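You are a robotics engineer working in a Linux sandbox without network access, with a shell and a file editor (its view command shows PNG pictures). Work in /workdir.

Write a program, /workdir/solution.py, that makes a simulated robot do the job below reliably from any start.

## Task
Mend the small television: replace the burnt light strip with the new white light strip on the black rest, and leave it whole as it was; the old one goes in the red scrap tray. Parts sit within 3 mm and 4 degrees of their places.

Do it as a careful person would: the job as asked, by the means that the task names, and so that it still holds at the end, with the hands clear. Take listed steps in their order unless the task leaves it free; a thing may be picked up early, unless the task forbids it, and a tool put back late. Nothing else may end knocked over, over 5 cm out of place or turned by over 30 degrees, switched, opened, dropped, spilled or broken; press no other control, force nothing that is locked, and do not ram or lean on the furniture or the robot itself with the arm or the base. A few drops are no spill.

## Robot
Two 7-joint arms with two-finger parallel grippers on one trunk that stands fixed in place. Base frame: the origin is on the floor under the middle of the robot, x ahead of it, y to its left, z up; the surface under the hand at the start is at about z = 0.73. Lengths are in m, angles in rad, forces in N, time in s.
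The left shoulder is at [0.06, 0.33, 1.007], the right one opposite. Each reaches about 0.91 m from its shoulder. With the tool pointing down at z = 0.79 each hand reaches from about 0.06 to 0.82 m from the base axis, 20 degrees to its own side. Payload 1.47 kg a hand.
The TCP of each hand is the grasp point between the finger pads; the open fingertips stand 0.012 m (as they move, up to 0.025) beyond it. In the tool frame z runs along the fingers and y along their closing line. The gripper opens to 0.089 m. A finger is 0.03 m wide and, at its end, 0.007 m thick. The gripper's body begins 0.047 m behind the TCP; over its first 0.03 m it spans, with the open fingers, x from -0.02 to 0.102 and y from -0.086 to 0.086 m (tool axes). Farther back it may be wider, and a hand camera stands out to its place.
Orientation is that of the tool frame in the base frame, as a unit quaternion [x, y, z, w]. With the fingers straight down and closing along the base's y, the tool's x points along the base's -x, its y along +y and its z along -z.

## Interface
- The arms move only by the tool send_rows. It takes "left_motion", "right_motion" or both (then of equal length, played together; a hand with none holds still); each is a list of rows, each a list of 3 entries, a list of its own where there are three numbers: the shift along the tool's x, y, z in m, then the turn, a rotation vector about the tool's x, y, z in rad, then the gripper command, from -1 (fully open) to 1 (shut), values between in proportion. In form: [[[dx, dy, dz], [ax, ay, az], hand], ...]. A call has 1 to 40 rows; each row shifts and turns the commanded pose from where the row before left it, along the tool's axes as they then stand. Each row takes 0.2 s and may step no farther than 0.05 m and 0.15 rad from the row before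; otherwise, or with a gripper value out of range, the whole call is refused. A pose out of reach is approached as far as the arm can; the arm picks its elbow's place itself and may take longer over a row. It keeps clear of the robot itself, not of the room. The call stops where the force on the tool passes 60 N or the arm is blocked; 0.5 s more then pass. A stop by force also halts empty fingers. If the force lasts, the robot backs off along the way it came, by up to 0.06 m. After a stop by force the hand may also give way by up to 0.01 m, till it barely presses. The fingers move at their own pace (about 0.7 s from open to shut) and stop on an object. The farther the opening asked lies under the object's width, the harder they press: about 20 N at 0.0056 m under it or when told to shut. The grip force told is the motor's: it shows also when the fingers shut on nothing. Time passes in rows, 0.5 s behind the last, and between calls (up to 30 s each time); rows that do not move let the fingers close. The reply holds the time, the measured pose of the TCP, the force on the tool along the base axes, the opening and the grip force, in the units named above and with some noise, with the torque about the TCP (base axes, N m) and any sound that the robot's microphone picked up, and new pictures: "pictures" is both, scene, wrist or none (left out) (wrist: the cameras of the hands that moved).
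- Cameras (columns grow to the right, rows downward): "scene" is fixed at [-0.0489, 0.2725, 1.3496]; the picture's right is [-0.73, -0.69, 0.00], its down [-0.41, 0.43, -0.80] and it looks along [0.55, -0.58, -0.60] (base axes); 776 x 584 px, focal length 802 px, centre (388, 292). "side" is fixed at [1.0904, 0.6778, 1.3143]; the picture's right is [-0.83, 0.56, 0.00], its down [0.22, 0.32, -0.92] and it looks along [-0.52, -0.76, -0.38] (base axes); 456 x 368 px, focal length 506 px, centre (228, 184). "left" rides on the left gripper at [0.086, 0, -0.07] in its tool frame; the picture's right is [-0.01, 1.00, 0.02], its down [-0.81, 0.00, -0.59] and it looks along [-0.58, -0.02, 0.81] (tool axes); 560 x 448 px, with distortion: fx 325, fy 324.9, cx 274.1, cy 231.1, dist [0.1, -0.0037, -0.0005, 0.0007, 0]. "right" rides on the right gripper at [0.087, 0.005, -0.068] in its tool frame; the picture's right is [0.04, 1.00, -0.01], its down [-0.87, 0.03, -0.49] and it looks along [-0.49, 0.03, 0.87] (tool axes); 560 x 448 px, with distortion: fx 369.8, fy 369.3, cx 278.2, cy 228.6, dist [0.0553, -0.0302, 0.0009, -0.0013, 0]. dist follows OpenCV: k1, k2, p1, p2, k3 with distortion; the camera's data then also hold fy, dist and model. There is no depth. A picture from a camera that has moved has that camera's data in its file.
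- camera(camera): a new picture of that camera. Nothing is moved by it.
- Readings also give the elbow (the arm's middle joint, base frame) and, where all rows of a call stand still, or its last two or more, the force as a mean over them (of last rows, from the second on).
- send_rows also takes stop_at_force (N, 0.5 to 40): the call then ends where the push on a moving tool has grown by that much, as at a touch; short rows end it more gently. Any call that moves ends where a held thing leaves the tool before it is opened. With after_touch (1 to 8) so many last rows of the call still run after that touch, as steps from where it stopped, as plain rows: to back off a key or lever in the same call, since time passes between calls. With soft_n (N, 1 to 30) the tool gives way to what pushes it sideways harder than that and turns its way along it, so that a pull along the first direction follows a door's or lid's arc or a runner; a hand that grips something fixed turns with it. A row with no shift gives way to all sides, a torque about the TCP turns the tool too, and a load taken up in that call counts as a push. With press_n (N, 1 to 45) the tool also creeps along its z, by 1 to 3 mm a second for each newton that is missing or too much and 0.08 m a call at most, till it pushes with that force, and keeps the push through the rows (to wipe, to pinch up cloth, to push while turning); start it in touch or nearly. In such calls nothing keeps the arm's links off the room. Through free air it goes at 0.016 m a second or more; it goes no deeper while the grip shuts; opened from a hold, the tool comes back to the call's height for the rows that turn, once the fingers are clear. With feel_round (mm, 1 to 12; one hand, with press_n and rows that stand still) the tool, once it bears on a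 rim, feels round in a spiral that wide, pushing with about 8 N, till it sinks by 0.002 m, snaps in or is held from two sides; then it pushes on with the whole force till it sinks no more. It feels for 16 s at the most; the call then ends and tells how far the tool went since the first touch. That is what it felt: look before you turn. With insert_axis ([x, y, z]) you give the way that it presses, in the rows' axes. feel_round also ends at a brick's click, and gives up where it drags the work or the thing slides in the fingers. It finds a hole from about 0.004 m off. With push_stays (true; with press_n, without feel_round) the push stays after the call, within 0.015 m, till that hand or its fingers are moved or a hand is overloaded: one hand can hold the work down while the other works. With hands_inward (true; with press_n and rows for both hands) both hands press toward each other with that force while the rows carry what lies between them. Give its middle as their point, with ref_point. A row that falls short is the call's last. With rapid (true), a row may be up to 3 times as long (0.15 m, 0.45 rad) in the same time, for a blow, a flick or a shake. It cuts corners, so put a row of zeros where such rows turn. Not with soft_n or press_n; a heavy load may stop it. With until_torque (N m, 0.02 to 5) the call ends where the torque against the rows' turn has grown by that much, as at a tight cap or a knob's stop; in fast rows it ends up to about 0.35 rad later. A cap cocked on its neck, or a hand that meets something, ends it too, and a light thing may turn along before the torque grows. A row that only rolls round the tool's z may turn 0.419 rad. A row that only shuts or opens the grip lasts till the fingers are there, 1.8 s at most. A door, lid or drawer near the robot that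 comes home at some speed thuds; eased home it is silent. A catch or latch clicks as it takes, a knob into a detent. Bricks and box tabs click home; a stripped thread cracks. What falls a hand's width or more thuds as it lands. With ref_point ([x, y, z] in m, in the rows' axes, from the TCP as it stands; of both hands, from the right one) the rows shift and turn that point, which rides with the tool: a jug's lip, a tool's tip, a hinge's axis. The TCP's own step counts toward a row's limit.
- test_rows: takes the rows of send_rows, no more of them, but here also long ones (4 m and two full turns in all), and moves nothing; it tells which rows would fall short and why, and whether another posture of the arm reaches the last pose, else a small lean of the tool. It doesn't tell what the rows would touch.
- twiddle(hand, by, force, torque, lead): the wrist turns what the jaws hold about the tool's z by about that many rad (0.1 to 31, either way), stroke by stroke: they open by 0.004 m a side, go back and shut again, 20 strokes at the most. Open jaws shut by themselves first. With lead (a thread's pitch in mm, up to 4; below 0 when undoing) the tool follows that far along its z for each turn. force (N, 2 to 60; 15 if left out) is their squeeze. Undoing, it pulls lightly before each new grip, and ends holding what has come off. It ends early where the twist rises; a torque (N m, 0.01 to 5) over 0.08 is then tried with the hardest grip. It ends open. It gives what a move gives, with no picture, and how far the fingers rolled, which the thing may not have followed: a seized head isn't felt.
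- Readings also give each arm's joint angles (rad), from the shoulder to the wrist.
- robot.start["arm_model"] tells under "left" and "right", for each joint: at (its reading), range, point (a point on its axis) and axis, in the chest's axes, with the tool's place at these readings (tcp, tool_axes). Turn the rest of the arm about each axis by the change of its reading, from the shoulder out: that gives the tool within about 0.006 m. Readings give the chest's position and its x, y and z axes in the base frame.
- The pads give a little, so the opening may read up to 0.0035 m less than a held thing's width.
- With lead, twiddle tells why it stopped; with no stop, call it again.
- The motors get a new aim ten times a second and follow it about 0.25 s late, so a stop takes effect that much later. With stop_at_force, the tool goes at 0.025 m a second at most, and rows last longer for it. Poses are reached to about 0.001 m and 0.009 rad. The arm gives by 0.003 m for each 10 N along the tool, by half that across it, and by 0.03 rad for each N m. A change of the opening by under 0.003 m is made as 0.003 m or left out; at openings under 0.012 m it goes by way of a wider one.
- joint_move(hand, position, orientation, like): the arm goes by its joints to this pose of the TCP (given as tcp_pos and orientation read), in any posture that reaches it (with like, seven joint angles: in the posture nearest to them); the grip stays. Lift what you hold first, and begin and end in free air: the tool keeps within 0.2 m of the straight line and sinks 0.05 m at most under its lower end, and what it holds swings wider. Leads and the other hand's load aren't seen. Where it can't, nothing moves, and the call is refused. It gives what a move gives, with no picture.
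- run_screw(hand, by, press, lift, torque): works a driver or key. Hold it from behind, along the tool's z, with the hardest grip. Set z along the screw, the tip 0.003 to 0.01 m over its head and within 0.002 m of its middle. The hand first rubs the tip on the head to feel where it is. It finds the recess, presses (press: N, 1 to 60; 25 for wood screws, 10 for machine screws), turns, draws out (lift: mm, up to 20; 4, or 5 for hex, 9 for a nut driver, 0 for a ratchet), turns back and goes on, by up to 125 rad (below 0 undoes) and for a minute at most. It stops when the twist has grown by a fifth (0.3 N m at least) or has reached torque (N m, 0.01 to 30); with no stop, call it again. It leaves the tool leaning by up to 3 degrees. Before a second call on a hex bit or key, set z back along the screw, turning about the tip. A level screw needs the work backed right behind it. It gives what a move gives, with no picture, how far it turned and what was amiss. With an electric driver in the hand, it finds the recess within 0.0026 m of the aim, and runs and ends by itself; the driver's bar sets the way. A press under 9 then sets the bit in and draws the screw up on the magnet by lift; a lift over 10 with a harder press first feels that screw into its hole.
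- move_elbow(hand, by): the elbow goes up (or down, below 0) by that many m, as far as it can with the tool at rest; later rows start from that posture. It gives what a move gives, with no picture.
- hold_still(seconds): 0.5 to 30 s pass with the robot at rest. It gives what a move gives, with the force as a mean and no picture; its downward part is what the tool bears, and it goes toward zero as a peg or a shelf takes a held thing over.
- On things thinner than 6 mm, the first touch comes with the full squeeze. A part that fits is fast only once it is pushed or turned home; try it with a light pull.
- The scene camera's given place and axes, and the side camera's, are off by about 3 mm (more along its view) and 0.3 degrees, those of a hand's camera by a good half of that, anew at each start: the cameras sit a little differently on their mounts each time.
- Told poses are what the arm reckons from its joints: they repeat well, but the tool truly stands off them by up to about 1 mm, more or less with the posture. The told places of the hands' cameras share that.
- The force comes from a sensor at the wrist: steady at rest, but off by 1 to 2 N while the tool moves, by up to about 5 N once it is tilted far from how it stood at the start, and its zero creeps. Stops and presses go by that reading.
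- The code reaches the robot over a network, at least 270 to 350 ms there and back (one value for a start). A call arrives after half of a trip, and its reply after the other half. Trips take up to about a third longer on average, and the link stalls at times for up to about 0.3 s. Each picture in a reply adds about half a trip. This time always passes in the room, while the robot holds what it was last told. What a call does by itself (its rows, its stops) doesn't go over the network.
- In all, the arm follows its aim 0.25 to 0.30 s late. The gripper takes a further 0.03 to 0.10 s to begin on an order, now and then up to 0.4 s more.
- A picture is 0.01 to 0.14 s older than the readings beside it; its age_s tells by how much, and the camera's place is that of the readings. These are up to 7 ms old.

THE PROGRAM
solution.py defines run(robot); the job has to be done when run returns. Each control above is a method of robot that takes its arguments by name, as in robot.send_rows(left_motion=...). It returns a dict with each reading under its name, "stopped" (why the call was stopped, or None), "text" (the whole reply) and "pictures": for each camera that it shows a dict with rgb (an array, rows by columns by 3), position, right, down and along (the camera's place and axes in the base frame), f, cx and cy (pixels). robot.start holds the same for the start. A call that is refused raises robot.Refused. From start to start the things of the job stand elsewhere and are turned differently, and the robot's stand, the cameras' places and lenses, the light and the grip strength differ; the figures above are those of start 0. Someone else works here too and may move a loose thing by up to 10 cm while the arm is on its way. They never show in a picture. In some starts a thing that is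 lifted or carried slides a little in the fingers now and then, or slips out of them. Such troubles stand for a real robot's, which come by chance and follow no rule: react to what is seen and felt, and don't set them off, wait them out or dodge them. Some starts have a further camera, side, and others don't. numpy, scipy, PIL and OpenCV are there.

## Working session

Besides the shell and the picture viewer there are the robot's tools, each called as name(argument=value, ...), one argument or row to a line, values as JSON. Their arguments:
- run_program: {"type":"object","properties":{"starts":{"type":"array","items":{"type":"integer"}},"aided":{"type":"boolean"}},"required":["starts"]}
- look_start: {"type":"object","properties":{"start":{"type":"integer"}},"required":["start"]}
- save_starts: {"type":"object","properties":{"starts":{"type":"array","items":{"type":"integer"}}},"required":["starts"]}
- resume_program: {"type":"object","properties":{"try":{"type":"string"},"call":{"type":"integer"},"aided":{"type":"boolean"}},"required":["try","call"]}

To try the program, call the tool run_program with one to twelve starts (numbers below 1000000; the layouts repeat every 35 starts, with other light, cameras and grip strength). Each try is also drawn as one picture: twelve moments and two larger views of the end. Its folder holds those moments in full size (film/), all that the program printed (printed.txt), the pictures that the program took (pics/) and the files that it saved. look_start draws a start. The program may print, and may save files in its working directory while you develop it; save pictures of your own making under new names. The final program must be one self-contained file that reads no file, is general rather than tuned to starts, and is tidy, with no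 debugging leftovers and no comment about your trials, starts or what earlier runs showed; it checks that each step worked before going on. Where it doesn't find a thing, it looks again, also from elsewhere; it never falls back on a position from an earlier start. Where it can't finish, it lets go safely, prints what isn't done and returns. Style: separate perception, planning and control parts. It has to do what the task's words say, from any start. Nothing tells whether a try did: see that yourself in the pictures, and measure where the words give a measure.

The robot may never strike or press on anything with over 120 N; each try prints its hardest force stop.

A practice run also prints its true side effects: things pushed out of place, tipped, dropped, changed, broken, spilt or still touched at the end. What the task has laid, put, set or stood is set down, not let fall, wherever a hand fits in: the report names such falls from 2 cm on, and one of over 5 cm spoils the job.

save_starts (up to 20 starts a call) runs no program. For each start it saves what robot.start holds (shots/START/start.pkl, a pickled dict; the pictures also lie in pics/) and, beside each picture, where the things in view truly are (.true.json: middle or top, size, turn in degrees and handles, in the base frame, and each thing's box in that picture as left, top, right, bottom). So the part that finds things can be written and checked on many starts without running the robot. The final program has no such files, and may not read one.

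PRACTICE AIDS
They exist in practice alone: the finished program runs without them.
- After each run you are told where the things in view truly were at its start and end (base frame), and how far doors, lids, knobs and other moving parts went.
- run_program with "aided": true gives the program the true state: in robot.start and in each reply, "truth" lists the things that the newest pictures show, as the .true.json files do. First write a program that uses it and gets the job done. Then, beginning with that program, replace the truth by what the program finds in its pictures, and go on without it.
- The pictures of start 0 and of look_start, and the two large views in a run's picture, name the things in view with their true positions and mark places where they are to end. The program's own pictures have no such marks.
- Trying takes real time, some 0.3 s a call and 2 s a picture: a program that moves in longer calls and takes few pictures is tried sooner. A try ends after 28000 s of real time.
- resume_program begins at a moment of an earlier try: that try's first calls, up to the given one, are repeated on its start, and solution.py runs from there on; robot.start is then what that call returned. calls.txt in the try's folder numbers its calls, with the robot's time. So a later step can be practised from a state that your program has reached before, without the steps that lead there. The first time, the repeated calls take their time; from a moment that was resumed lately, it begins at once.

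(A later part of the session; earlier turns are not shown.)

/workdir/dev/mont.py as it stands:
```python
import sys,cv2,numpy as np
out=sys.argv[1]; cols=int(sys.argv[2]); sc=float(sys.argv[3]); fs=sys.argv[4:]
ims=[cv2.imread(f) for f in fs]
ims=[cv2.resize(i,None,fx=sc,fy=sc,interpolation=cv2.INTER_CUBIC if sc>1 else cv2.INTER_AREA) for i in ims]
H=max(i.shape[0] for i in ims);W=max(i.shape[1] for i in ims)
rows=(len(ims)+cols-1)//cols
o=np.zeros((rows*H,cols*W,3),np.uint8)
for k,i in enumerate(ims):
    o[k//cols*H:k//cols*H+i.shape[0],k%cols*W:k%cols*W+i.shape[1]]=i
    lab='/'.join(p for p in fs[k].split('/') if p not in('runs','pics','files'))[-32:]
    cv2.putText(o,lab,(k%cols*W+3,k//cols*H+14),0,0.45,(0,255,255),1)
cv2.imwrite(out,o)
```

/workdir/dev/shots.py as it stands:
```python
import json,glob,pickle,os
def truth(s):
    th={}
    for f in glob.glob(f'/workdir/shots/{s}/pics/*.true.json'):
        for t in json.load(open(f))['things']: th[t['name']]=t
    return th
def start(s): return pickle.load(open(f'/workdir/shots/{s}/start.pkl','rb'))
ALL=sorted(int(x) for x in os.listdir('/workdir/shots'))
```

```bash
cd /workdir && cat src/40_planning.py src/50_control.py
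```

```text
# =============================================================================
# Planning
# =============================================================================

YAWS = np.radians(np.arange(0, 360, 22.5))
TRAVEL_HEIGHT = 0.12     # of an empty hand above the table
CARRY_CLEARANCE = 0.01   # of a carried part above what it passes
HOVER = 0.06             # of a hand above its grip, for a last look
ARM_GAP = 0.015          # between the balls that cover the two arms


def cheapest(options, further_cost):
    """Of (cost, option) pairs, the option with the least cost plus further cost; None if all are infinite."""
    best, least = None, np.inf
    for cost, option in sorted(options, key=lambda pair: pair[0]):
        if cost >= least:
            break
        total = cost + further_cost(option)
        if total < least:
            best, least = option, total
    return best


def gap_between(balls, others):
    return (cdist(balls[:, :3], others[:, :3]) - balls[:, 3:] - others[:, 3]).min()


def overlap(corners, others):
    """Whether two convex bodies overlap as seen from above."""
    outlines = (cv2.convexHull(np.float32(1000 * points[:, :2])) for points in (corners, others))
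    return cv2.intersectConvexConvex(*outlines)[0] > 0


class Arm:
    """One arm's kinematics. Postures are kept well inside the joints' ranges, with the elbow up."""
    EASY_RANGE = np.array([(-2.2, 2.2), (-1.4, 1.8), (-1, 1), (0.8, 3.0), (-1.7, 1.7), (0.25, 2.4), (-2.6, 2.6)])
    USED_JOINTS = [0, 1, 3, 4, 5, 6]

    def __init__(self, start, hand):
        model = start["arm_model"][hand]
        chest = pose_of(np.transpose(start["chest axes"]), start["chest position"])
        self.told_joints = np.array(model["at"])
        self.points, self.axes = apply(chest, model["point"]), unit(np.array(model["axis"]) @ chest[:3, :3].T)
        self.told_tool = chest @ pose_of(Rotation.from_matrix(np.transpose(model["tool_axes"])).as_matrix(), model["tcp"])
        self.shoulder = self.points[0]

    def chain(self, joints):
        """The tool's pose, and a point and the direction of each joint's axis."""
        moved, points, axes = np.eye(4), [], []
        for point, axis, angle in zip(self.points, self.axes, joints - self.told_joints):
            points.append(apply(moved, point))
            axes.append(moved[:3, :3] @ axis)
            rotation = cv2.Rodrigues(axis * angle)[0]
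            moved = moved @ pose_of(rotation, point - rotation @ point)
        return moved @ self.told_tool, np.array(points), np.array(axes)

    def posture(self, tool):
        """Joint angles that reach this pose with ease, or None."""
        wrist = apply(tool, -0.247 * Z) - self.shoulder
        if np.linalg.norm(wrist) > 0.72:
            return None
        bearing, sign = np.arctan2(wrist[1], wrist[0]), np.sign(self.axes[0, 2])
        roll = (bearing - yaw_of(tool)) % (2 * np.pi) - np.pi
        joints = np.array([sign * bearing, 0.4, 0, 1.8, 0, 1.0, sign * roll])
        for _ in range(18):
            reached, points, axes = self.chain(joints)
            error = np.append(tool[:3, 3] - reached[:3, 3], 0.3 * rotation_vector(tool @ inverse(reached)))
            if np.linalg.norm(error) < 2e-4:
                joints = (joints + np.pi) % (2 * np.pi) - np.pi
                return joints if np.all((joints > self.EASY_RANGE[:, 0]) & (joints < self.EASY_RANGE[:, 1])) else None
            jacobian = np.hstack([np.cross(axes, reached[:3, 3] - points), 0.3 * axes])[self.USED_JOINTS]
            step = np.linalg.solve(jacobian @ jacobian.T + 1e-5 * np.eye(6), jacobian @ error)
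            joints[self.USED_JOINTS] += step * min(1, 0.5 / np.abs(step).max())
        return None

    def balls(self, joints, opening):
        """Rows of x, y, z and radius that cover the hand and the links."""
        tool, points, _ = self.chain(joints)
        skeleton = [points[0], points[3], points[5], apply(tool, -0.247 * Z), apply(tool, -0.17 * Z)]
        links = np.vstack([np.linspace(start, end, 7) for start, end in zip(skeleton, skeleton[1:])])
        hand = apply(tool, hand_points(round(opening, 3), 0.03))
        return np.vstack([np.insert(hand, 3, 0.012, axis=1), np.insert(links, 3, 0.06, axis=1)])


def open_width(part):
    """How far the fingers open to go round a part."""
    return round(part.grip_width + (0.022 if isinstance(part, Panel) else 0.014), 3)


def grips(part):
    """Ways to hold a part, as (cost, the tool's pose in the part's frame)."""
    tip = tip_length(part.grip_width)
    if isinstance(part, Panel):    # the middle of a long side of its frame
        for side, yaw in itertools.product((-1, 1), (-np.pi / 2, np.pi / 2)):
            yield 0.3 * (side > 0), shift(side * (part.half[0] - part.rim / 2), 0, tip - part.depth + 0.0015) @ downward(yaw)
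        return
    # A post, or a strip's middle lens. Leaning fingers take it near their lower corner, to reach down far enough.
    gap, rise = (0.0012, 0.0012) if isinstance(part, Strip) else (0.003, 0.002)
    for yaw, lean in itertools.product(YAWS, np.radians([0, 8, -8, 16, -16, 24, -24, 32, 40])):
        inset = np.clip(rise / max(abs(np.sin(lean)), 1e-9), 0.005, FINGER_HALF_WIDTH)
        contact = shift(np.sign(lean) * (inset - FINGER_HALF_WIDTH), 0, tip)
        grip = raised(downward(yaw, lean), gap + inset * abs(np.sin(lean))) @ inverse(contact)
        yield abs(lean) + 0.3 * abs(np.cos(yaw)), grip


@dataclass
class Route:
    """Straight up to `leave`, by the joints to `arrive`, and straight down from there."""
    leave: np.ndarray
    arrive: np.ndarray
    posture: np.ndarray
    swept: np.ndarray


class Planner:
    """Chooses poses and paths. `state` tells the hands' joints, poses and openings and is only read."""

    def __init__(self, start, state):
        self.state, self.bench = state, None
        self.arms = {hand: Arm(start, hand) for hand in HANDS}
        self.cameras = {hand: View(start["pictures"][hand]) for hand in HANDS}
        self.known_open = np.vstack([self.body(hand)[:, :2] for hand in HANDS])
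        self.bounds = None

    def use(self, bench):
        """Walls may stand anywhere but over the mat and where the robot has been."""
        self.bench = bench
        i, j = np.nonzero(bench.bare_mat)
        mat = np.column_stack([bench.grid.xs[i], bench.grid.ys[j]])
        hull = ConvexHull(np.vstack([self.known_open, mat, bench.case.corners(margin=0.03)[:, :2]]))
        self.known_open, self.bounds = hull.points[hull.vertices], hull.equations

    def body(self, hand):
        return self.arms[hand].balls(self.state.joints(hand), self.state.opening(hand))

    def bodies_at(self, hand, tools, opening):
        arm = self.arms[hand]
        postures = [arm.posture(tool) for tool in tools]
        return np.vstack([arm.balls(self.state.joints(hand) if joints is None else joints, opening) for joints in postures])

    def effort(self, hand, *tools):
        """A small cost for going to these poses in turn; infinite if one is out of reach."""
        joints, cost = self.state.joints(hand), 0.0
        for index, tool in enumerate(tools):
            posture = self.arms[hand].posture(tool)
            if posture is None or (index and abs(posture[6] - joints[6]) > 2.5):
                return np.inf
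            joints, cost = posture, cost + 0.015 * np.abs(posture - joints).sum()
        return cost

    def has_room(self, tool, opening, margin, ignoring=()):
        """Whether a hand stays off the table, the parts, the walls and the leaflet that leans behind the set."""
        points = apply(tool, hand_points(round(opening, 3), 0.006 if margin < 0.005 else 0.015))
        case, heights = self.bench.case, points[:, 2] - self.bench.table
        behind = apply(inverse(case.pose), points)[:, 0] - case.half[0]
        if (heights.min() < margin or np.any(behind > 0.7 * heights)
                or np.max(points[:, :2] @ self.bounds[:, :2].T + self.bounds[:, 2]) > 0.05):
            return False
        for part in self.bench.placed_parts():
            if part not in ignoring:
                local = apply(inverse(part.pose), points[heights < 0.12 + margin])
                blocks = (grown(block, margin).T for block in part.blocks())
                if any(np.all((local > low) & (local < high), 1).any() for low, high in blocks):
                    return False
        return True

    def line_is_clear(self, hand, target, opening):
        tools = [between(self.state.tool(hand), target, share) for share in np.linspace(0, 1, 8)]
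        return all(self.has_room(tool, opening, 0.005) for tool in tools) and self.effort(hand, target) < 0.04

    def route(self, hand, target, opening, obstacle=None):
        """An empty hand's way to a pose, or None."""
        arm, opening = self.arms[hand], round(opening, 3)
        for height in TRAVEL_HEIGHT + np.array([0, 0.06, 0.14]):
            leave, arrive = (raised(tool, max(0, self.bench.table + height - apply(tool, hand_points(opening, 0.03))[:, 2].min()))
                             for tool in (self.state.tool(hand), target))
            first, last = arm.posture(leave), arm.posture(arrive)
            if last is None:
                return None
            postures = np.linspace(self.state.joints(hand) if first is None else first, last, 9)[1:]
            swept = np.vstack([arm.balls(joints, opening) for joints in postures] + [self.bodies_at(hand, [target], opening)])
            if (all(self.has_room(arm.chain(joints)[0], opening, 0.02) for joints in postures[:-1])
                    and (obstacle is None or gap_between(swept, obstacle) > ARM_GAP)):
                return Route(leave, arrive, last, swept)
        return None

    def waiting_pose(self, hand, swept):
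        """Where a hand can wait while the other arm sweeps this room."""
        arm, opening, other = self.arms[hand], self.state.opening(hand), self.body(OTHER[hand])
        options = []
        for bearing, reach, roll in itertools.product(np.radians(np.arange(-90, 91, 15)), (0.22, 0.3, 0.4, 0.5), (1, 2, 3)):
            tool = (level((*arm.shoulder[:2], self.bench.table + 0.22), bearing) @ shift(reach)
                    @ downward(roll * np.pi / 2))
            nearest = np.hypot(*(swept[:, :2] - tool[:2, 3]).T).min()
            options.append((-min(nearest, 0.3), tool))

        def further_cost(tool):
            effort = self.effort(hand, tool)
            fine = (effort < np.inf and self.has_room(tool, opening, 0.02)
                    and gap_between(self.bodies_at(hand, [tool], opening), swept) > 2 * ARM_GAP
                    and self.route(hand, tool, opening, other))
            return effort if fine else np.inf
        return cheapest(options, further_cost)

    def viewpoint(self, hands, points, obstacle=None, unlike=()):
        """A hand, and its pose, whose camera takes in the points from nearby and from other sides than `unlike`."""
        middle, options = points.mean(0), []
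        for hand, yaw, lean in itertools.product(hands, YAWS, (0, 0.35, -0.25, -0.5, 0.7, 1.0)):
            mount = self.state.mounts[hand]
            camera = downward(yaw, lean) @ mount
            sight = camera[:3, :3] @ unit(np.array([0, -0.12, 1]))    # a little away from the fingers
            repeat = sum(max(0, sight @ unit(middle - eye) - 0.8) for eye in unlike)
            cameras = ((away, pose_of(camera[:3, :3], middle - away * sight)) for away in np.arange(0.17, 0.65, 0.025))
            framing = (pair for pair in cameras if self.cameras[hand].frames(points, pair[1]))
            options += [(away + 0.4 * (1 + sight[2]) + 2 * repeat, (hand, camera @ inverse(mount)))
                        for away, camera in itertools.islice(framing, 0, 5, 2)]

        def further_cost(option):
            hand, tool = option
            effort, opening = self.effort(hand, tool), self.state.opening(hand)
            fine = (effort < np.inf and self.has_room(tool, opening, 0.025)
                    and (obstacle is None or gap_between(self.bodies_at(hand, [tool], opening), obstacle) > 2 * ARM_GAP)
                    and self.route(hand, tool, opening, obstacle if self.state.is_busy(OTHER[hand]) else None))
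            return effort if fine else np.inf
        return cheapest(options, further_cost)

    def grip_effort(self, hand, part, grip, places):
        """The cost of holding a part by this grip where it is and at the other places."""
        tools = [pose @ grip for pose in (part.pose, *places)]
        effort = self.effort(hand, *(raised(tool, height) for tool in tools for height in (HOVER + 0.05, 0)))
        fine = effort < np.inf and all(self.has_room(tool, open_width(part), 0.001, [part]) for tool in tools)
        return effort if fine else np.inf

    def grip(self, part, *places):
        """The hand and the grip with which to bring a part to these places, or None."""
        options = [(cost, (hand, grip)) for cost, grip in grips(part) for hand in HANDS]
        return cheapest(options, lambda option: self.grip_effort(option[0], part, option[1], places))

    def brace(self, hand, other_arm):
        """Where an open hand, rolled outward, rests its lower fingertip on the case's wall, and the wall's normal."""
        case, options = self.bench.case, []
        walls = [(-X, (-case.half[0], SIDE[hand] * share * case.half[1])) for share in (0.85, 1.0)]
        walls += [(SIDE[hand] * Y, (share * case.half[0], SIDE[hand] * case.half[1])) for share in (-0.9, -0.5, 0, 0.5)]
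        for (outward, spot), finger, roll in itertools.product(walls, (-1, 1), np.radians([38, 45, 52])):
            yaw = np.arctan2(outward[1], outward[0]) - finger * np.pi / 2
            tool = (case.pose @ shift(*spot, 0.5 * case.bottom) @ turn(np.cross(Z, outward), roll) @ downward(yaw)
                    @ shift(0, -finger * FULL_OPENING / 2, -tip_length(FULL_OPENING)))
            options.append((0.1 * roll, (tool, case.pose[:3, :3] @ outward)))

        def further_cost(option):
            near = shift(*0.006 * option[1]) @ option[0]
            back = near @ shift(z=-0.05)
            effort = self.effort(hand, back, option[0])
            if effort == np.inf or not self.has_room(near, FULL_OPENING, 0.003):
                return np.inf
            gap = gap_between(self.bodies_at(hand, [back, near], FULL_OPENING), other_arm)
            fine = gap > 0 and self.route(hand, back, FULL_OPENING, other_arm if self.state.is_busy(OTHER[hand]) else None)
            return effort + 3 * max(0, 0.04 - gap) if fine else np.inf
        return cheapest(options, further_cost)

    def parking_places(self, part):
        """(cost, pose) of the places on the bare mat where a panel fits."""
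        bench, places = self.bench, []
        free = bench.bare_mat.astype(np.uint8)
        for other in bench.placed_parts():
            if other is not part:
                cells = np.column_stack(bench.grid.cells(other.corners(margin=0.01))[::-1])
                cv2.fillConvexPoly(free, cv2.convexHull(cells.astype(np.int32)), 0)
        room = cv2.distanceTransform(free, cv2.DIST_L2, 3) * bench.grid.cell
        footprint = box_surface((*part.box()[:2], (0, 0)), 0.015)
        for x, y, yaw in itertools.product(np.arange(-0.2, 0.11, 0.02), np.arange(-0.5, 0.51, 0.02), np.linspace(-1.5, 1.5, 11)):
            pose = bench.on_table(part, bench.case.pose @ level((x, y, 0), yaw))
            clearance = room[bench.grid.cells(apply(pose, footprint))].min()
            if clearance > 0.01:
                places.append((np.hypot(x, y) + 0.1 * abs(yaw) - 5 * min(clearance, 0.04), pose))
        return places

    def parking(self, part, needs_brace):
        """The hand, the grip and the place with which to lay a panel aside, or None."""
        holds = []
        for hand, (cost, grip) in itertools.product(HANDS, grips(part)):
            if self.grip_effort(hand, part, grip, []) < np.inf:
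                if not needs_brace or self.brace(OTHER[hand], self.bodies_at(hand, [part.pose @ grip], open_width(part))):
                    holds.append((cost, hand, grip))
        options = [(cost + place_cost, (hand, grip, place))
                   for place_cost, place in self.parking_places(part) for cost, hand, grip in holds]
        return cheapest(options, lambda option: 0.3 * self.grip_effort(option[0], part, option[1], option[2:]))

    def carry_path(self, part, goal):
        """A held part's poses on a way that skims what lies below and ends just above the goal."""
        length, angle = difference(part.pose, goal)
        poses = [between(part.pose, goal, share) for share in np.linspace(0, 1, int(max(length / 0.025, angle / 0.1)) + 2)]
        others = [other.corners() for other in self.bench.placed_parts() if other is not part]
        tops = np.array([max([self.bench.table + 0.012] + [corners[:, 2].max() for corners in others
                                                           if overlap(part.corners(pose, 0.03), corners)])
                         for pose in poses])
        tops = np.minimum(np.maximum.accumulate(tops), np.maximum.accumulate(tops[::-1])[::-1])
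        return [raised(pose, top + CARRY_CLEARANCE - part.corners(pose)[:, 2].min()) for pose, top in zip(poses, tops)]


# =============================================================================
# Control
# =============================================================================

@dataclass
class Outcome:
    stopped: bool
    sound: str


class Hands:
    """Moves, grips and pictures. Rows count from the commanded pose, so that pose is kept track of as `aims`."""
    MOST_ROWS = 40

    def __init__(self, robot):
        self.robot, self.readings = robot, dict(robot.start)
        self.aims = {hand: self.tool(hand) for hand in HANDS}
        self.asked_openings = dict.fromkeys(HANDS, FULL_OPENING)
        pictures = robot.start["pictures"]
        self.mounts = {hand: inverse(self.tool(hand)) @ View(pictures[hand]).camera for hand in HANDS}
        self.mount_errors = {hand: measure_mount_error([pictures[hand]], [self.tool(hand)])[0] for hand in HANDS}

    def tool(self, hand):
        rotation = Rotation.from_quat(self.readings[f"{hand}_orientation"]).as_matrix()
        return pose_of(rotation, self.readings[f"{hand}_tcp_pos"])

    def joints(self, hand):
        return np.array(self.readings[f"{hand}_joint angles"])

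    def opening(self, hand):
        return float(np.clip(self.readings[f"{hand}_gripper_width"], 0, FULL_OPENING))

    def force(self, hand):
        return np.array(self.readings.get(f"{hand}_mean force", self.readings[f"{hand}_ft_force"]))

    def is_busy(self, hand):
        return self.asked_openings[hand] == 0

    def look(self, camera):
        picture = self.robot.camera(camera=camera)["pictures"][camera]
        if camera not in HANDS:
            return View(picture)
        tool = View(picture).camera @ inverse(self.mounts[camera])
        return View(picture, tool, self.opening(camera), self.mount_errors[camera])

    def move(self, hand, *poses, step=0.035, in_contact=False, **options):
        """Go through the poses in straight lines, `step` m a row at the most."""
        path = [self.aims[hand]]
        for pose in poses:
            length, angle = difference(path[-1], pose)
            shares = np.linspace(0, 1, int(max(length / step, angle / 0.12)) + 2)[1:]
            path += [between(path[-1], pose, share) for share in shares]
        rows = [self._row(hand, inverse(before) @ after) for before, after in zip(path, path[1:])]
        outcome = self._send(hand, rows + [self._row(hand)] * (3 if in_contact else 0), **options)
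        outcome.stopped |= difference(path[-1], self.tool(hand))[0] > (0.02 if in_contact else 0.005)
        # The joints' play scatters the readings round the aim, so a free hand's aim follows them only by half.
        self.aims[hand] = between(path[-1], self.tool(hand), 1.0 if outcome.stopped else 0.0 if in_contact else 0.5)
        return outcome

    def touch(self, hand, pose, force=4.0, step=0.0015):
        """Creep toward a pose until something resists with this force."""
        start = self.aims[hand]
        outcome = self.move(hand, pose, step=step, stop_at_force=force)
        if outcome.stopped:
            way, gone = pose[:3, 3] - start[:3, 3], self.tool(hand)[:3, 3] - start[:3, 3]
            self.aims[hand] = between(start, pose, gone @ way / (way @ way))
        return outcome

    def swing(self, hand, pose, posture):
        """Go to a pose by the joints, or else in a straight line."""
        try:
            reply = self.robot.joint_move(hand=hand, position=pose[:3, 3].tolist(), like=posture.tolist(),
                                          orientation=Rotation.from_matrix(pose[:3, :3]).as_quat().tolist())
        except self.robot.Refused:
            return self.move(hand, pose)
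        outcome = self._note(reply)
        self.aims[hand] = self.tool(hand) if outcome.stopped else pose
        return outcome

    def set_opening(self, hand, opening):
        if abs(opening - self.asked_openings[hand]) > 0.002:
            self.asked_openings[hand] = opening
            self._send(hand, [self._row(hand)] * 2)

    def _row(self, hand, change=np.eye(4)):
        command = float(np.clip(1 - 2 * self.asked_openings[hand] / FULL_OPENING, -1, 1))
        return [change[:3, 3].tolist(), rotation_vector(change).tolist(), command]

    def _send(self, hand, rows, **options):
        sounds = ""
        for first in range(0, len(rows), self.MOST_ROWS):
            outcome = self._note(self.robot.send_rows(**{f"{hand}_motion": rows[first:first + self.MOST_ROWS]}, **options))
            sounds += outcome.sound
            if outcome.stopped:
                break
        return Outcome(outcome.stopped, sounds)

    def _note(self, reply):
        self.readings = {key: value for key, value in self.readings.items() if "mean force" not in key}
        self.readings.update(reply)
        return Outcome(bool(reply["stopped"]), str(reply.get("heard", "")))
```

```bash
cd /workdir && cat src/60_skills.py src/70_job.py; cat dev/plan.py dev/env.py
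```

```text
# =============================================================================
# Skills: each joins perception, planning and control, and raises Trouble if it didn't work
# =============================================================================

@dataclass
class Hold:
    hand: str
    part: Part
    grip: np.ndarray    # the tool's pose in the part's frame


def required(result, complaint):
    if result is None:
        raise Trouble(complaint)
    return result


class Worker:
    def __init__(self, robot):
        self.hands = Hands(robot)
        self.planner = Planner(robot.start, self.hands)
        self.bench = self.hold = None

    def use(self, bench, views):
        self.bench = bench
        bench.map_mat(views)
        self.planner.use(bench)

    # --- Going places ---

    def go(self, hand, *poses, step=0.035):
        if self.hands.move(hand, *poses, step=step).stopped:
            raise Trouble(f"the {hand} hand was stopped on its way")

    def travel(self, hand, target, opening=None, clear_way=True):
        """Bring an empty hand to a pose, over the parts and past the other arm."""
        opening = opening or self.hands.asked_openings[hand]
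        widest, start = max(opening, self.hands.opening(hand)), self.hands.aims[hand]
        if self.planner.line_is_clear(hand, target, widest):
            route, swept = None, self.planner.bodies_at(hand, [between(start, target, 0.5), target], widest)
        else:
            stays = self.hands.is_busy(OTHER[hand]) or not clear_way
            route = self.planner.route(hand, target, widest, self.planner.body(OTHER[hand]) if stays else None)
            swept = required(route, f"the {hand} hand has no free way").swept
        if clear_way:
            self.clear_way(hand, swept)
        if route and difference(start, route.leave)[0] > 0.005:
            self.go(hand, route.leave)
        self.hands.set_opening(hand, opening)
        if route and self.hands.swing(hand, route.arrive, route.posture).stopped:
            raise Trouble(f"the {hand} hand was stopped on its way")
        if max(difference(self.hands.aims[hand], target)) > 0.004:
            self.go(hand, target)

    def clear_way(self, hand, swept):
        """Have the other hand, if it is idle, leave the room that this one is about to sweep."""
        other = OTHER[hand]
        if not self.hands.is_busy(other) and gap_between(swept, self.planner.body(other)) < ARM_GAP:
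            pose = required(self.planner.waiting_pose(other, swept), f"the {other} hand can't make way")
            self.travel(other, pose, clear_way=False)

    # --- Looking ---

    def look(self, camera):
        view = self.hands.look(camera)
        for hand in HANDS:
            if hand != camera:
                view.hide_balls(self.planner.body(hand))
        return view

    def view_of(self, points, hands=HANDS, unlike=()):
        """A picture of these points by an empty hand."""
        busy = [hand for hand in HANDS if self.hands.is_busy(hand)]
        obstacle = self.planner.body(busy[0]) if busy else None
        choice = self.planner.viewpoint([hand for hand in hands if hand not in busy], points, obstacle, unlike)
        hand, tool = required(choice, "no camera can get a view")
        self.travel(hand, tool)
        return self.look(hand)

    def freedom(self, part):
        if isinstance(part, (Post, Tray)):
            return LEVEL_AT_HEIGHT
        return LEVEL if part in self.bench.in_set else ANY_POSE

    def track(self, part, view):
        """Refine a part's pose if the view shows it about where it is thought to be."""
        sighting = best_sighting(part, [view], [part.pose], self.freedom(part), slack=0.006)
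        if sighting:
            self.bench.note(part, sighting.pose)
        return sighting is not None

    def scan(self, part, views, near, radius, least_share=0.6):
        """Search pictures for a part within a radius, at the heights where it may lie."""
        heights = [near[2, 3]]
        if part not in self.bench.in_set and part is not self.bench.tray:
            lying = self.bench.table - part.bottom
            heights += [height for height in (lying + 0.005, lying + 0.03) if abs(height - near[2, 3]) > 0.01]
        guesses = [pose for height in heights
                   for _, pose in search(part, views, level((*near[:2, 3], height), yaw_of(near)), radius)]
        sighting = best_sighting(part, views, guesses, self.freedom(part), 0.008, least_share)
        return sighting and facing(sighting.pose, near)

    def locate(self, part):
        """Find a part anew: round its last place from two sides, then all over the mat."""
        last = self.bench.on_table(part, self.bench.case.pose) if part.pose is None else part.pose
        round_set = [self.bench.on_table(part, self.bench.case.pose @ shift(x, y))
                     for x, y in ((-0.17, 0), (-0.15, -0.25), (-0.15, 0.25), (0.03, -0.28), (0.03, 0.3))]
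        eyes = []
        for place in [last, last] + round_set:
            view = self.view_of(part.corners(place, margin=0.07), unlike=eyes[-1:])
            eyes.append(view.eye)
            pose = self.scan(part, [view], pose_of(last[:3, :3], (*place[:2, 3], last[2, 3])), 0.2, least_share=0.45)
            if pose is not None:
                view = self.view_of(part.corners(pose, margin=0.02))
                pose = self.scan(part, [view], pose, 0.06)
            if pose is not None:
                return self.bench.note(part, pose)
        raise Trouble(f"the {part.name} is nowhere to be seen")

    # --- Handling parts ---

    def pick(self, part, choose):
        """Grip a part after a last look from just above. `choose` gives the hand, the grip and whatever else."""
        for _ in range(4):
            choice = required(choose(), f"no hand can take the {part.name}")
            (hand, grip), planned = choice[:2], part.pose
            self.travel(hand, raised(planned @ grip, HOVER), open_width(part))
            view = self.look(hand)
            base = self.bench.case if part in self.bench.in_set and not isinstance(part, Panel) else None
            if base and not self.track(base, view):
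                self.locate(base)
            elif not self.track(part, view):
                self.locate(part)
            elif difference(planned, part.pose)[0] < 0.01:
                self.close_on(hand, part, grip)
                return choice
        raise Trouble(f"the {part.name} doesn't stay where it was seen")

    def close_on(self, hand, part, grip):
        target = part.pose @ grip
        self.go(hand, raised(target, 0.018))
        feeling = 0.004 if isinstance(part, Panel) else 0.0    # a panel's low frame needs the fingers right on its sheet
        if self.hands.touch(hand, raised(target, -feeling)).stopped:
            if self.hands.tool(hand)[2, 3] > target[2, 3] + 0.003:
                raise Trouble(f"something keeps the fingers from the {part.name}")
            self.go(hand, raised(self.hands.aims[hand], 0.0015))
        self.hands.set_opening(hand, 0.0)
        self.hold = Hold(hand, part, grip)
        self.check_hold()

    def check_hold(self):
        hand, part, grip = vars(self.hold).values()
        part.pose = self.hands.aims[hand] @ inverse(grip)
        if not -0.004 < self.hands.opening(hand) - part.grip_width < 0.005:
            self.hold = None
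            raise Trouble(f"the {part.name} isn't between the fingers")

    def pull_off(self):
        """Pull the held part out of its catch; if it holds on, ease it back and return False."""
        hand = self.hold.hand
        start = self.hands.aims[hand]
        outcome = self.hands.move(hand, raised(start, 0.008), step=0.001, in_contact=True)
        if "pop" in outcome.sound or self.hands.force(hand)[2] > -4.5:
            self.check_hold()
            self.bench.take_from_set(self.hold.part)
            return True
        self.hands.move(hand, start, step=0.002, in_contact=True)
        return False

    def pull_off_braced(self):
        """Pull the held part out of its catch while the other hand steadies the case."""
        helper = OTHER[self.hold.hand]
        tool, outward = required(self.planner.brace(helper, self.planner.body(self.hold.hand)), "no hand can hold the case")
        near = shift(*0.006 * outward) @ tool
        self.travel(helper, near @ shift(z=-0.05), FULL_OPENING)
        try:
            self.go(helper, near, step=0.015)
            self.hands.touch(helper, shift(*-0.006 * outward) @ tool, force=3.0, step=0.0006)
            for _ in range(3):
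                self.hands.move(helper, shift(*-0.0007 * outward) @ self.hands.aims[helper], in_contact=True)
                if self.pull_off():
                    return
            raise Trouble(f"the {self.hold.part.name} doesn't come off")
        finally:
            self.hands.move(helper, near, near @ shift(z=-0.05), step=0.015)

    def move_held(self, *poses, step=0.025):
        """Move the held part through these poses."""
        hand, part, grip = vars(self.hold).values()
        self.bench.take_from_set(part)
        stopped = self.hands.move(hand, *(pose @ grip for pose in poses), step=step).stopped
        self.check_hold()
        if stopped:
            raise Trouble(f"the {part.name} was stopped on its way")

    def carry(self, goal):
        """Bring the held part to just above a place."""
        hand, part, grip = vars(self.hold).values()
        path = self.planner.carry_path(part, goal)
        stations = path[::3] + path[-1:]
        load = np.vstack([apply(pose, box_surface(part.box(), 0.05)) for pose in stations])
        arm = self.planner.bodies_at(hand, [pose @ grip for pose in stations], open_width(part))
        self.clear_way(hand, np.vstack([arm, np.insert(load, 3, 0.03, axis=1)]))
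        self.move_held(raised(part.pose, 0.004), raised(part.pose, 0.01), *path)

    def lower(self, goal, creep=0.012):
        """Lower the held part until it bears, and tell how far above the goal that is."""
        hand, part, grip = vars(self.hold).values()
        if part.pose[2, 3] > goal[2, 3] + creep + 0.003:
            self.move_held(raised(goal, creep), step=0.012)
        self.hands.touch(hand, raised(goal @ grip, -0.005))
        self.check_hold()
        return part.pose[2, 3] - goal[2, 3]

    def release(self):
        hand, part, _ = vars(self.hold).values()
        self.hold = None
        self.hands.set_opening(hand, open_width(part))
        self.go(hand, raised(self.hands.aims[hand], 0.02), raised(self.hands.aims[hand], HOVER))
        return hand


# =============================================================================
# The job
# =============================================================================

class Repair(Worker):
    def __init__(self, robot):
        super().__init__(robot)
        self.first_views = [View(picture, self.hands.tool(name), FULL_OPENING, self.hands.mount_errors[name])
                            if name in HANDS else View(picture) for name, picture in robot.start["pictures"].items()]
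        self.side = None

    def steps(self):
        return [("find the television", self.find_set),
                ("find the new strip and the scrap tray", self.find_loose_parts),
                ("take off the screen", self.take_off_screen),
                ("take off the diffuser", self.take_off_diffuser),
                ("tell which strip is burnt", self.find_burnt_strip),
                ("pull the first post", functools.partial(self.pull_post, 1)),
                ("pull the second post", functools.partial(self.pull_post, -1)),
                ("put the burnt strip in the scrap tray", self.scrap_old_strip),
                ("fit the new strip", self.fit_new_strip),
                ("press on the first post", functools.partial(self.refit_post, 1)),
                ("press on the second post", functools.partial(self.refit_post, -1)),
                ]

    def find_set(self):
        sightings = [spot_screen(view, shift(0.55, 0, 0.79), 0.6) for view in self.first_views]
        rough = required(max(filter(None, sightings), key=lambda s: s.support * s.share, default=None), "no screen")
        self.use(Bench(rough.pose, rough.growth), self.first_views)
        views = []
        for hand in HANDS:
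            views.append(self.view_of(self.bench.screen.corners(margin=0.03), [hand], [view.eye for view in views]))
        exact = required(measure_screen(views, rough.pose), "the screen doesn't show from nearby")
        self.first_views += views
        self.use(Bench(exact.pose, exact.growth), self.first_views)

    def find_loose_parts(self):
        for part, rest_height in ((self.bench.new_strip, 0.012), (self.bench.tray, 0.0)):
            near = raised(self.bench.on_table(part, self.bench.case.pose @ shift(-0.1)), rest_height)
            for views in ([view for view in self.first_views if view.tool is not None], self.first_views[:1]):
                if part.pose is None:
                    part.pose = self.scan(part, views, near, 0.4)
            if part.pose is None:
                self.locate(part)

    def take_off_screen(self):
        screen = self.bench.screen
        attached = screen in self.bench.in_set
        _, _, place = self.pick(screen, lambda: self.planner.parking(screen, attached))
        if attached:
            self.pull_off_braced()
            self.bench.put_in_set(self.bench.diffuser, shift(z=self.bench.diffuser.seat_height))
        self.set_down(place)

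    def take_off_diffuser(self):
        diffuser = self.bench.diffuser
        place = raised(self.bench.screen.pose, -diffuser.bottom)
        self.pick(diffuser, lambda: self.planner.grip(diffuser, place))
        self.set_down(place)

    def set_down(self, place):
        part = self.hold.part
        self.carry(place)
        if self.lower(place) > 0.006:
            raise Trouble(f"something lies where the {part.name} is to go")
        part.pose = place
        return self.release()

    def find_burnt_strip(self):
        bench, case = self.bench, self.bench.case
        view = self.view_of(case.corners(margin=0.005))
        if not self.track(case, view):
            self.locate(case)
            raise Trouble("the case has been moved")
        redness = {side: bench.old_strip.board_redness([view], case.pose @ case.seat(side)) for side in (-1, 1)}
        self.side = max(redness, key=redness.get)
        if not redness[self.side] > redness[-self.side] + 0.1:
            raise Trouble("both strips look alike")
        bench.put_in_set(bench.old_strip, case.seat(self.side))
        for (side, end), post in bench.posts.items():
            bench.put_in_set(post, case.pin(side, end))

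    def pull_post(self, end):
        case, post = self.bench.case, self.bench.posts[self.side, end]
        lane = shift(0, end * 0.08 * case.scale, -case.depth)
        self.pick(post, lambda: self.planner.grip(post, case.pose @ lane))
        if post in self.bench.in_set and not self.pull_off():
            self.pull_off_braced()
        self.move_held(*(raised(case.pose @ place, 0.011) for place in (case.pin(self.side, end), raised(lane, 0.002))), step=0.012)
        self.lower(case.pose @ lane, creep=0.004)
        self.release()
        self.bench.put_in_set(post, lane)

    def scrap_old_strip(self):
        strip, tray = self.bench.old_strip, self.bench.tray
        if not self.track(tray, self.view_of(tray.corners(margin=0.02))):
            self.locate(tray)
        place = facing(raised(tray.pose, -tray.depth - strip.bottom), strip.pose)
        self.pick(strip, lambda: self.planner.grip(strip, place))
        self.bench.case.filled_seats = (-self.side,)
        self.set_down(place)

    def fit_new_strip(self):
        strip, case = self.bench.new_strip, self.bench.case
        strip.pose = facing(strip.pose, case.pose)
        hand, _ = self.pick(strip, lambda: self.planner.grip(strip, case.pose @ case.seat(self.side)))
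        self.carry(case.pose @ case.seat(self.side))
        strip.outline_shows = False
        for height in (0.014, 0.010):
            view = self.look(hand)
            if not self.track(case, view) or not self.track(strip, view):
                raise Trouble("not seen")
            self.hold.grip = inverse(strip.pose) @ view.tool
            self.move_held(raised(case.pose @ case.seat(self.side), height), step=0.01)
        print("short", self.lower(case.pose @ case.seat(self.side)))
        self.release()
        view = self.look(hand)
        self.track(case, view), self.track(strip, view)
        print("seated", difference(strip.pose, case.pose @ case.seat(self.side)))
        self.bench.put_in_set(strip, case.seat(self.side))

    def refit_post(self, end):
        case, post = self.bench.case, self.bench.posts[self.side, end]
        hand, _ = self.pick(post, lambda: self.planner.grip(post, case.pose @ case.pin(self.side, end)))
        goal = case.pose @ case.pin(self.side, end)
        self.move_held(raised(post.pose, 0.013), raised(goal, 0.011), step=0.012)
        self.look(hand)
        print("short", self.lower(goal))
        for _ in range(10):
            outcome = self.hands.move(hand, raised(self.hands.aims[hand], -0.001), in_contact=True)
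            print(self.hands.tool(hand)[2, 3] - (goal @ self.hold.grip)[2, 3], self.hands.force(hand), outcome)
            if outcome.sound:
                break
        self.release()
        self.bench.put_in_set(post, case.pin(self.side, end))
        self.look(hand)


def run(robot):
    repair = Repair(robot)
    for name, step in repair.steps():
        step()
exec(open('/workdir/dev/env.py').read())
class Fake:
    """kinematic robot, perfect perception"""
    class Refused(Exception): pass
    def __init__(s,n):
        s.start=shots.start(n); s.r=dict(s.start); s.arms={h:Arm(s.start,h) for h in HANDS}; s.t=0; s.n=0; s.log=[]
    def set(s,h,T,w=None):
        s.r[h+'_tcp_pos']=T[:3,3].tolist(); s.r[h+'_orientation']=Rotation.from_matrix(T[:3,:3]).as_quat().tolist()
        q=s.arms[h].posture(T)
        if q is not None: s.r[h+'_joint angles']=q.tolist()
        elif s.n>4: s.log.append('unreach')
        if w is not None: s.r[h+'_gripper_width']=w
        g=gap_between(*[s.arms[k].balls(np.array(s.r[k+'_joint angles']),s.r[k+'_gripper_width']) for k in HANDS])
        if g<0: s.log.append('gap %.3f'%g)
        s.n+=1
        return {**s.r,'stopped':None,'heard':'pop'}
    def send_rows(s,**kw):
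        h='left' if 'left_motion' in kw else 'right'; T=tool_of(s.r,h)
        for d,a,g in kw[h+'_motion']:
            assert np.linalg.norm(d)<=0.05 and np.linalg.norm(a)<=0.15; T=T@shift(*d)@turn(a); s.t+=0.2
        s.t+=0.9
        return s.set(h,T,(1-g)/2*FULL_OPENING if g<1 else 0.0125)
    def joint_move(s,hand,position,orientation,like):
        s.t+=3; s.log.append('j'+hand[0]); return s.set(hand,pose_of(Rotation.from_quat(orientation).as_matrix(),position))
    def camera(s,camera):
        s.n+=1; s.log.append('c'+camera[0]); p=dict(s.start['pictures'][camera])
        if camera in HANDS:
            C=tool_of(s.r,camera)@inverse(tool_of(s.start,camera))@View(p).camera
            p.update(right=C[:3,0],down=C[:3,1],along=C[:3,2],position=C[:3,3])
        return {'pictures':{camera:p}}
def trial(n,side,jit=0,verbose=False):
    global spot_screen,measure_screen
    rng=np.random.default_rng(n*7+side+1+int(jit*1000))
    th=shots.truth(n); t=th['silver-framed screen']; S=t['size'][0]/0.2654
    P=level((*t['centre'][:2],t['foot_top_z'][1]),np.radians(t['yaw']+90))
    spot_screen=measure_screen=lambda *a:Sighting(P,S,100,1)
    f=Fake(n); R=Repair(f)
    def scan(part,*a,**k):
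        t=th['red scrap tray' if isinstance(part,Tray) else 'white light strip']
        return facing(level((*t['centre'][:2],t['centre'][2]-(part.top+part.bottom)/2),np.radians(t['yaw']+90)),P)
    R.scan=scan; R.track=lambda *a,**k:True
    Strip.board_redness=lambda s,v,pose: float(side*(inverse(R.bench.case.pose)@pose)[0,3]>0)
    close=R.close_on
    def close2(hand,part,grip):
        f.log.append('[%s %d/%d]'%(hand[0].upper(),np.degrees(yaw_of(grip)).round(),np.degrees(np.arcsin(grip[2,0])).round())); close(hand,part,grip)
    R.close_on=close2
    out=[]; t0=time.process_time()
    import io,contextlib
    for name,step in R.steps():
        try:
            with contextlib.redirect_stdout(io.StringIO()): step()
        except Trouble as e: f.log.append('TROUBLE %s: %s'%(name,e)); break
        if name=='take off the screen':
            q=inverse(R.bench.case.pose)@R.bench.screen.pose; f.log.append('park(%.2f %.2f %d)'%(*q[:2,3],np.degrees(yaw_of(q))))
        f.log.append('|')
    print(n,side,'n%d t%d cpu%d'%(f.n,f.t,time.process_time()-t0),' '.join(x for x in f.log if verbose or x[0] not in 'c|'),flush=True)
    return R
if __name__=='__main__':
    for n in ([int(x) for x in sys.argv[1:]] or range(35)): trial(n,1)
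import glob as _g,sys,pickle,time
for _f in sorted(_g.glob('/workdir/src/[1-9]*.py')): exec(compile(open(_f).read(),_f,'exec'))
sys.path.insert(0,'/workdir/dev')
import shots
np.set_printoptions(suppress=True,precision=4,linewidth=170)
def tool_of(d,h): return pose_of(Rotation.from_quat(d[h+'_orientation']).as_matrix(),d[h+'_tcp_pos'])
_M={}
def mount(s,h):
    if (s,h) not in _M:
        d=shots.start(s); _M[s,h]=measure_mount_error([d['pictures'][h]],[tool_of(d,h)])[0]
    return _M[s,h]
def oldview(f,h='right',s=0):
    d=pickle.load(open('/workdir/runs/'+f+'.pkl','rb'))
    return View(d['pic'],tool_of(d['read'],h),d['read'][h+'_gripper_width'],mount(s,h))
def draw(v,part,pose,name,k=2):
    im=cv2.resize(v.rgb.astype(np.uint8)[:,:,::-1],None,fx=k,fy=k,interpolation=cv2.INTER_CUBIC)
    e=part.edges(apply(np.linalg.inv(pose),v.eye))
    for p in v.project(apply(pose,e.points)): cv2.circle(im,tuple(np.rint((p+0.5)*k-0.5).astype(int).tolist()),1,(0,0,255),-1)
    cv2.imwrite(name,im)
def rep(tag,s): print(tag,s.pose[:3,3],np.degrees([yaw_of(s.pose),s.pose[2,0],s.pose[2,1]]).round(2),round(s.growth,4),s.support,round(s.share,2))
```

```bash
cd /workdir && cat dev/shots.py dev/t.py; ls runs runs/012_start0 | head -80; python dev/mont.py pics/m.png 2 1.0 start0/pics/000_scene.png start0/pics/000_right.png start0/pics/000_left.png start0/pics/000_side.png
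```

```text
import json,glob,pickle,os
def truth(s):
    th={}
    for f in glob.glob(f'/workdir/shots/{s}/pics/*.true.json'):
        for t in json.load(open(f))['things']: th[t['name']]=t
    return th
def start(s): return pickle.load(open(f'/workdir/shots/{s}/start.pkl','rb'))
ALL=sorted(int(x) for x in os.listdir('/workdir/shots'))
import sys; sys.argv=['x']; __name__='x'
exec(open('/workdir/dev/plan.py').read())
Arm.EASY_RANGE[5,0]=-0.5; R=trial(32,1); P=R.planner; B=R.bench; part=B.screen; case=B.case
for hand,(c,g) in itertools.product(HANDS,grips(part)):
    print(hand,c,np.degrees(yaw_of(g)),P.grip_effort(hand,part,g,[]))
g=list(grips(part))[1][1]; other=P.bodies_at('right',[part.pose@g],0.035); hand='left'
walls = [(-X, (-case.half[0], SIDE[hand] * share * case.half[1])) for share in (0.85, 1.0)]
walls += [(SIDE[hand] * Y, (share * case.half[0], SIDE[hand] * case.half[1])) for share in (-0.9,)]
for (outward, spot), finger, roll in itertools.product(walls, (-1, 1), np.radians([38, 45, 52])):
    yaw = np.arctan2(outward[1], outward[0]) - finger * np.pi / 2
    tool = (case.pose @ shift(*spot, 0.5 * case.bottom) @ turn(np.cross(Z, outward), roll) @ downward(yaw) @ shift(0, -finger * FULL_OPENING / 2, -tip_length(FULL_OPENING)))
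    near=shift(*0.006*case.pose[:3,:3]@outward)@tool
    print(outward,np.round(spot,3),finger,round(roll,2),P.arms[hand].posture(tool),P.has_room(near,FULL_OPENING,0.003),round(gap_between(P.bodies_at(hand,[near],FULL_OPENING),other),3),P.route(hand,near@shift(z=-0.05),FULL_OPENING) is not None)
runs:
003_start0
004_start0
005_start0
006_start0
007_start0
008_start0
009_start0
010_start0
011_start0
012_start0
014_start0
015_start0

runs/012_start0:
calls.txt
film
film.png
g0.pkl
g0.png
g1.pkl
g1.png
p0.pkl
p0.png
p1.pkl
p1.png
pics
printed.txt
s0.pkl
s0.png
s1.pkl
s1.png
s2.pkl
s2.png
solution.py
u0.pkl
u0.png
u1.pkl
u1.png
under.pkl
under.png
```

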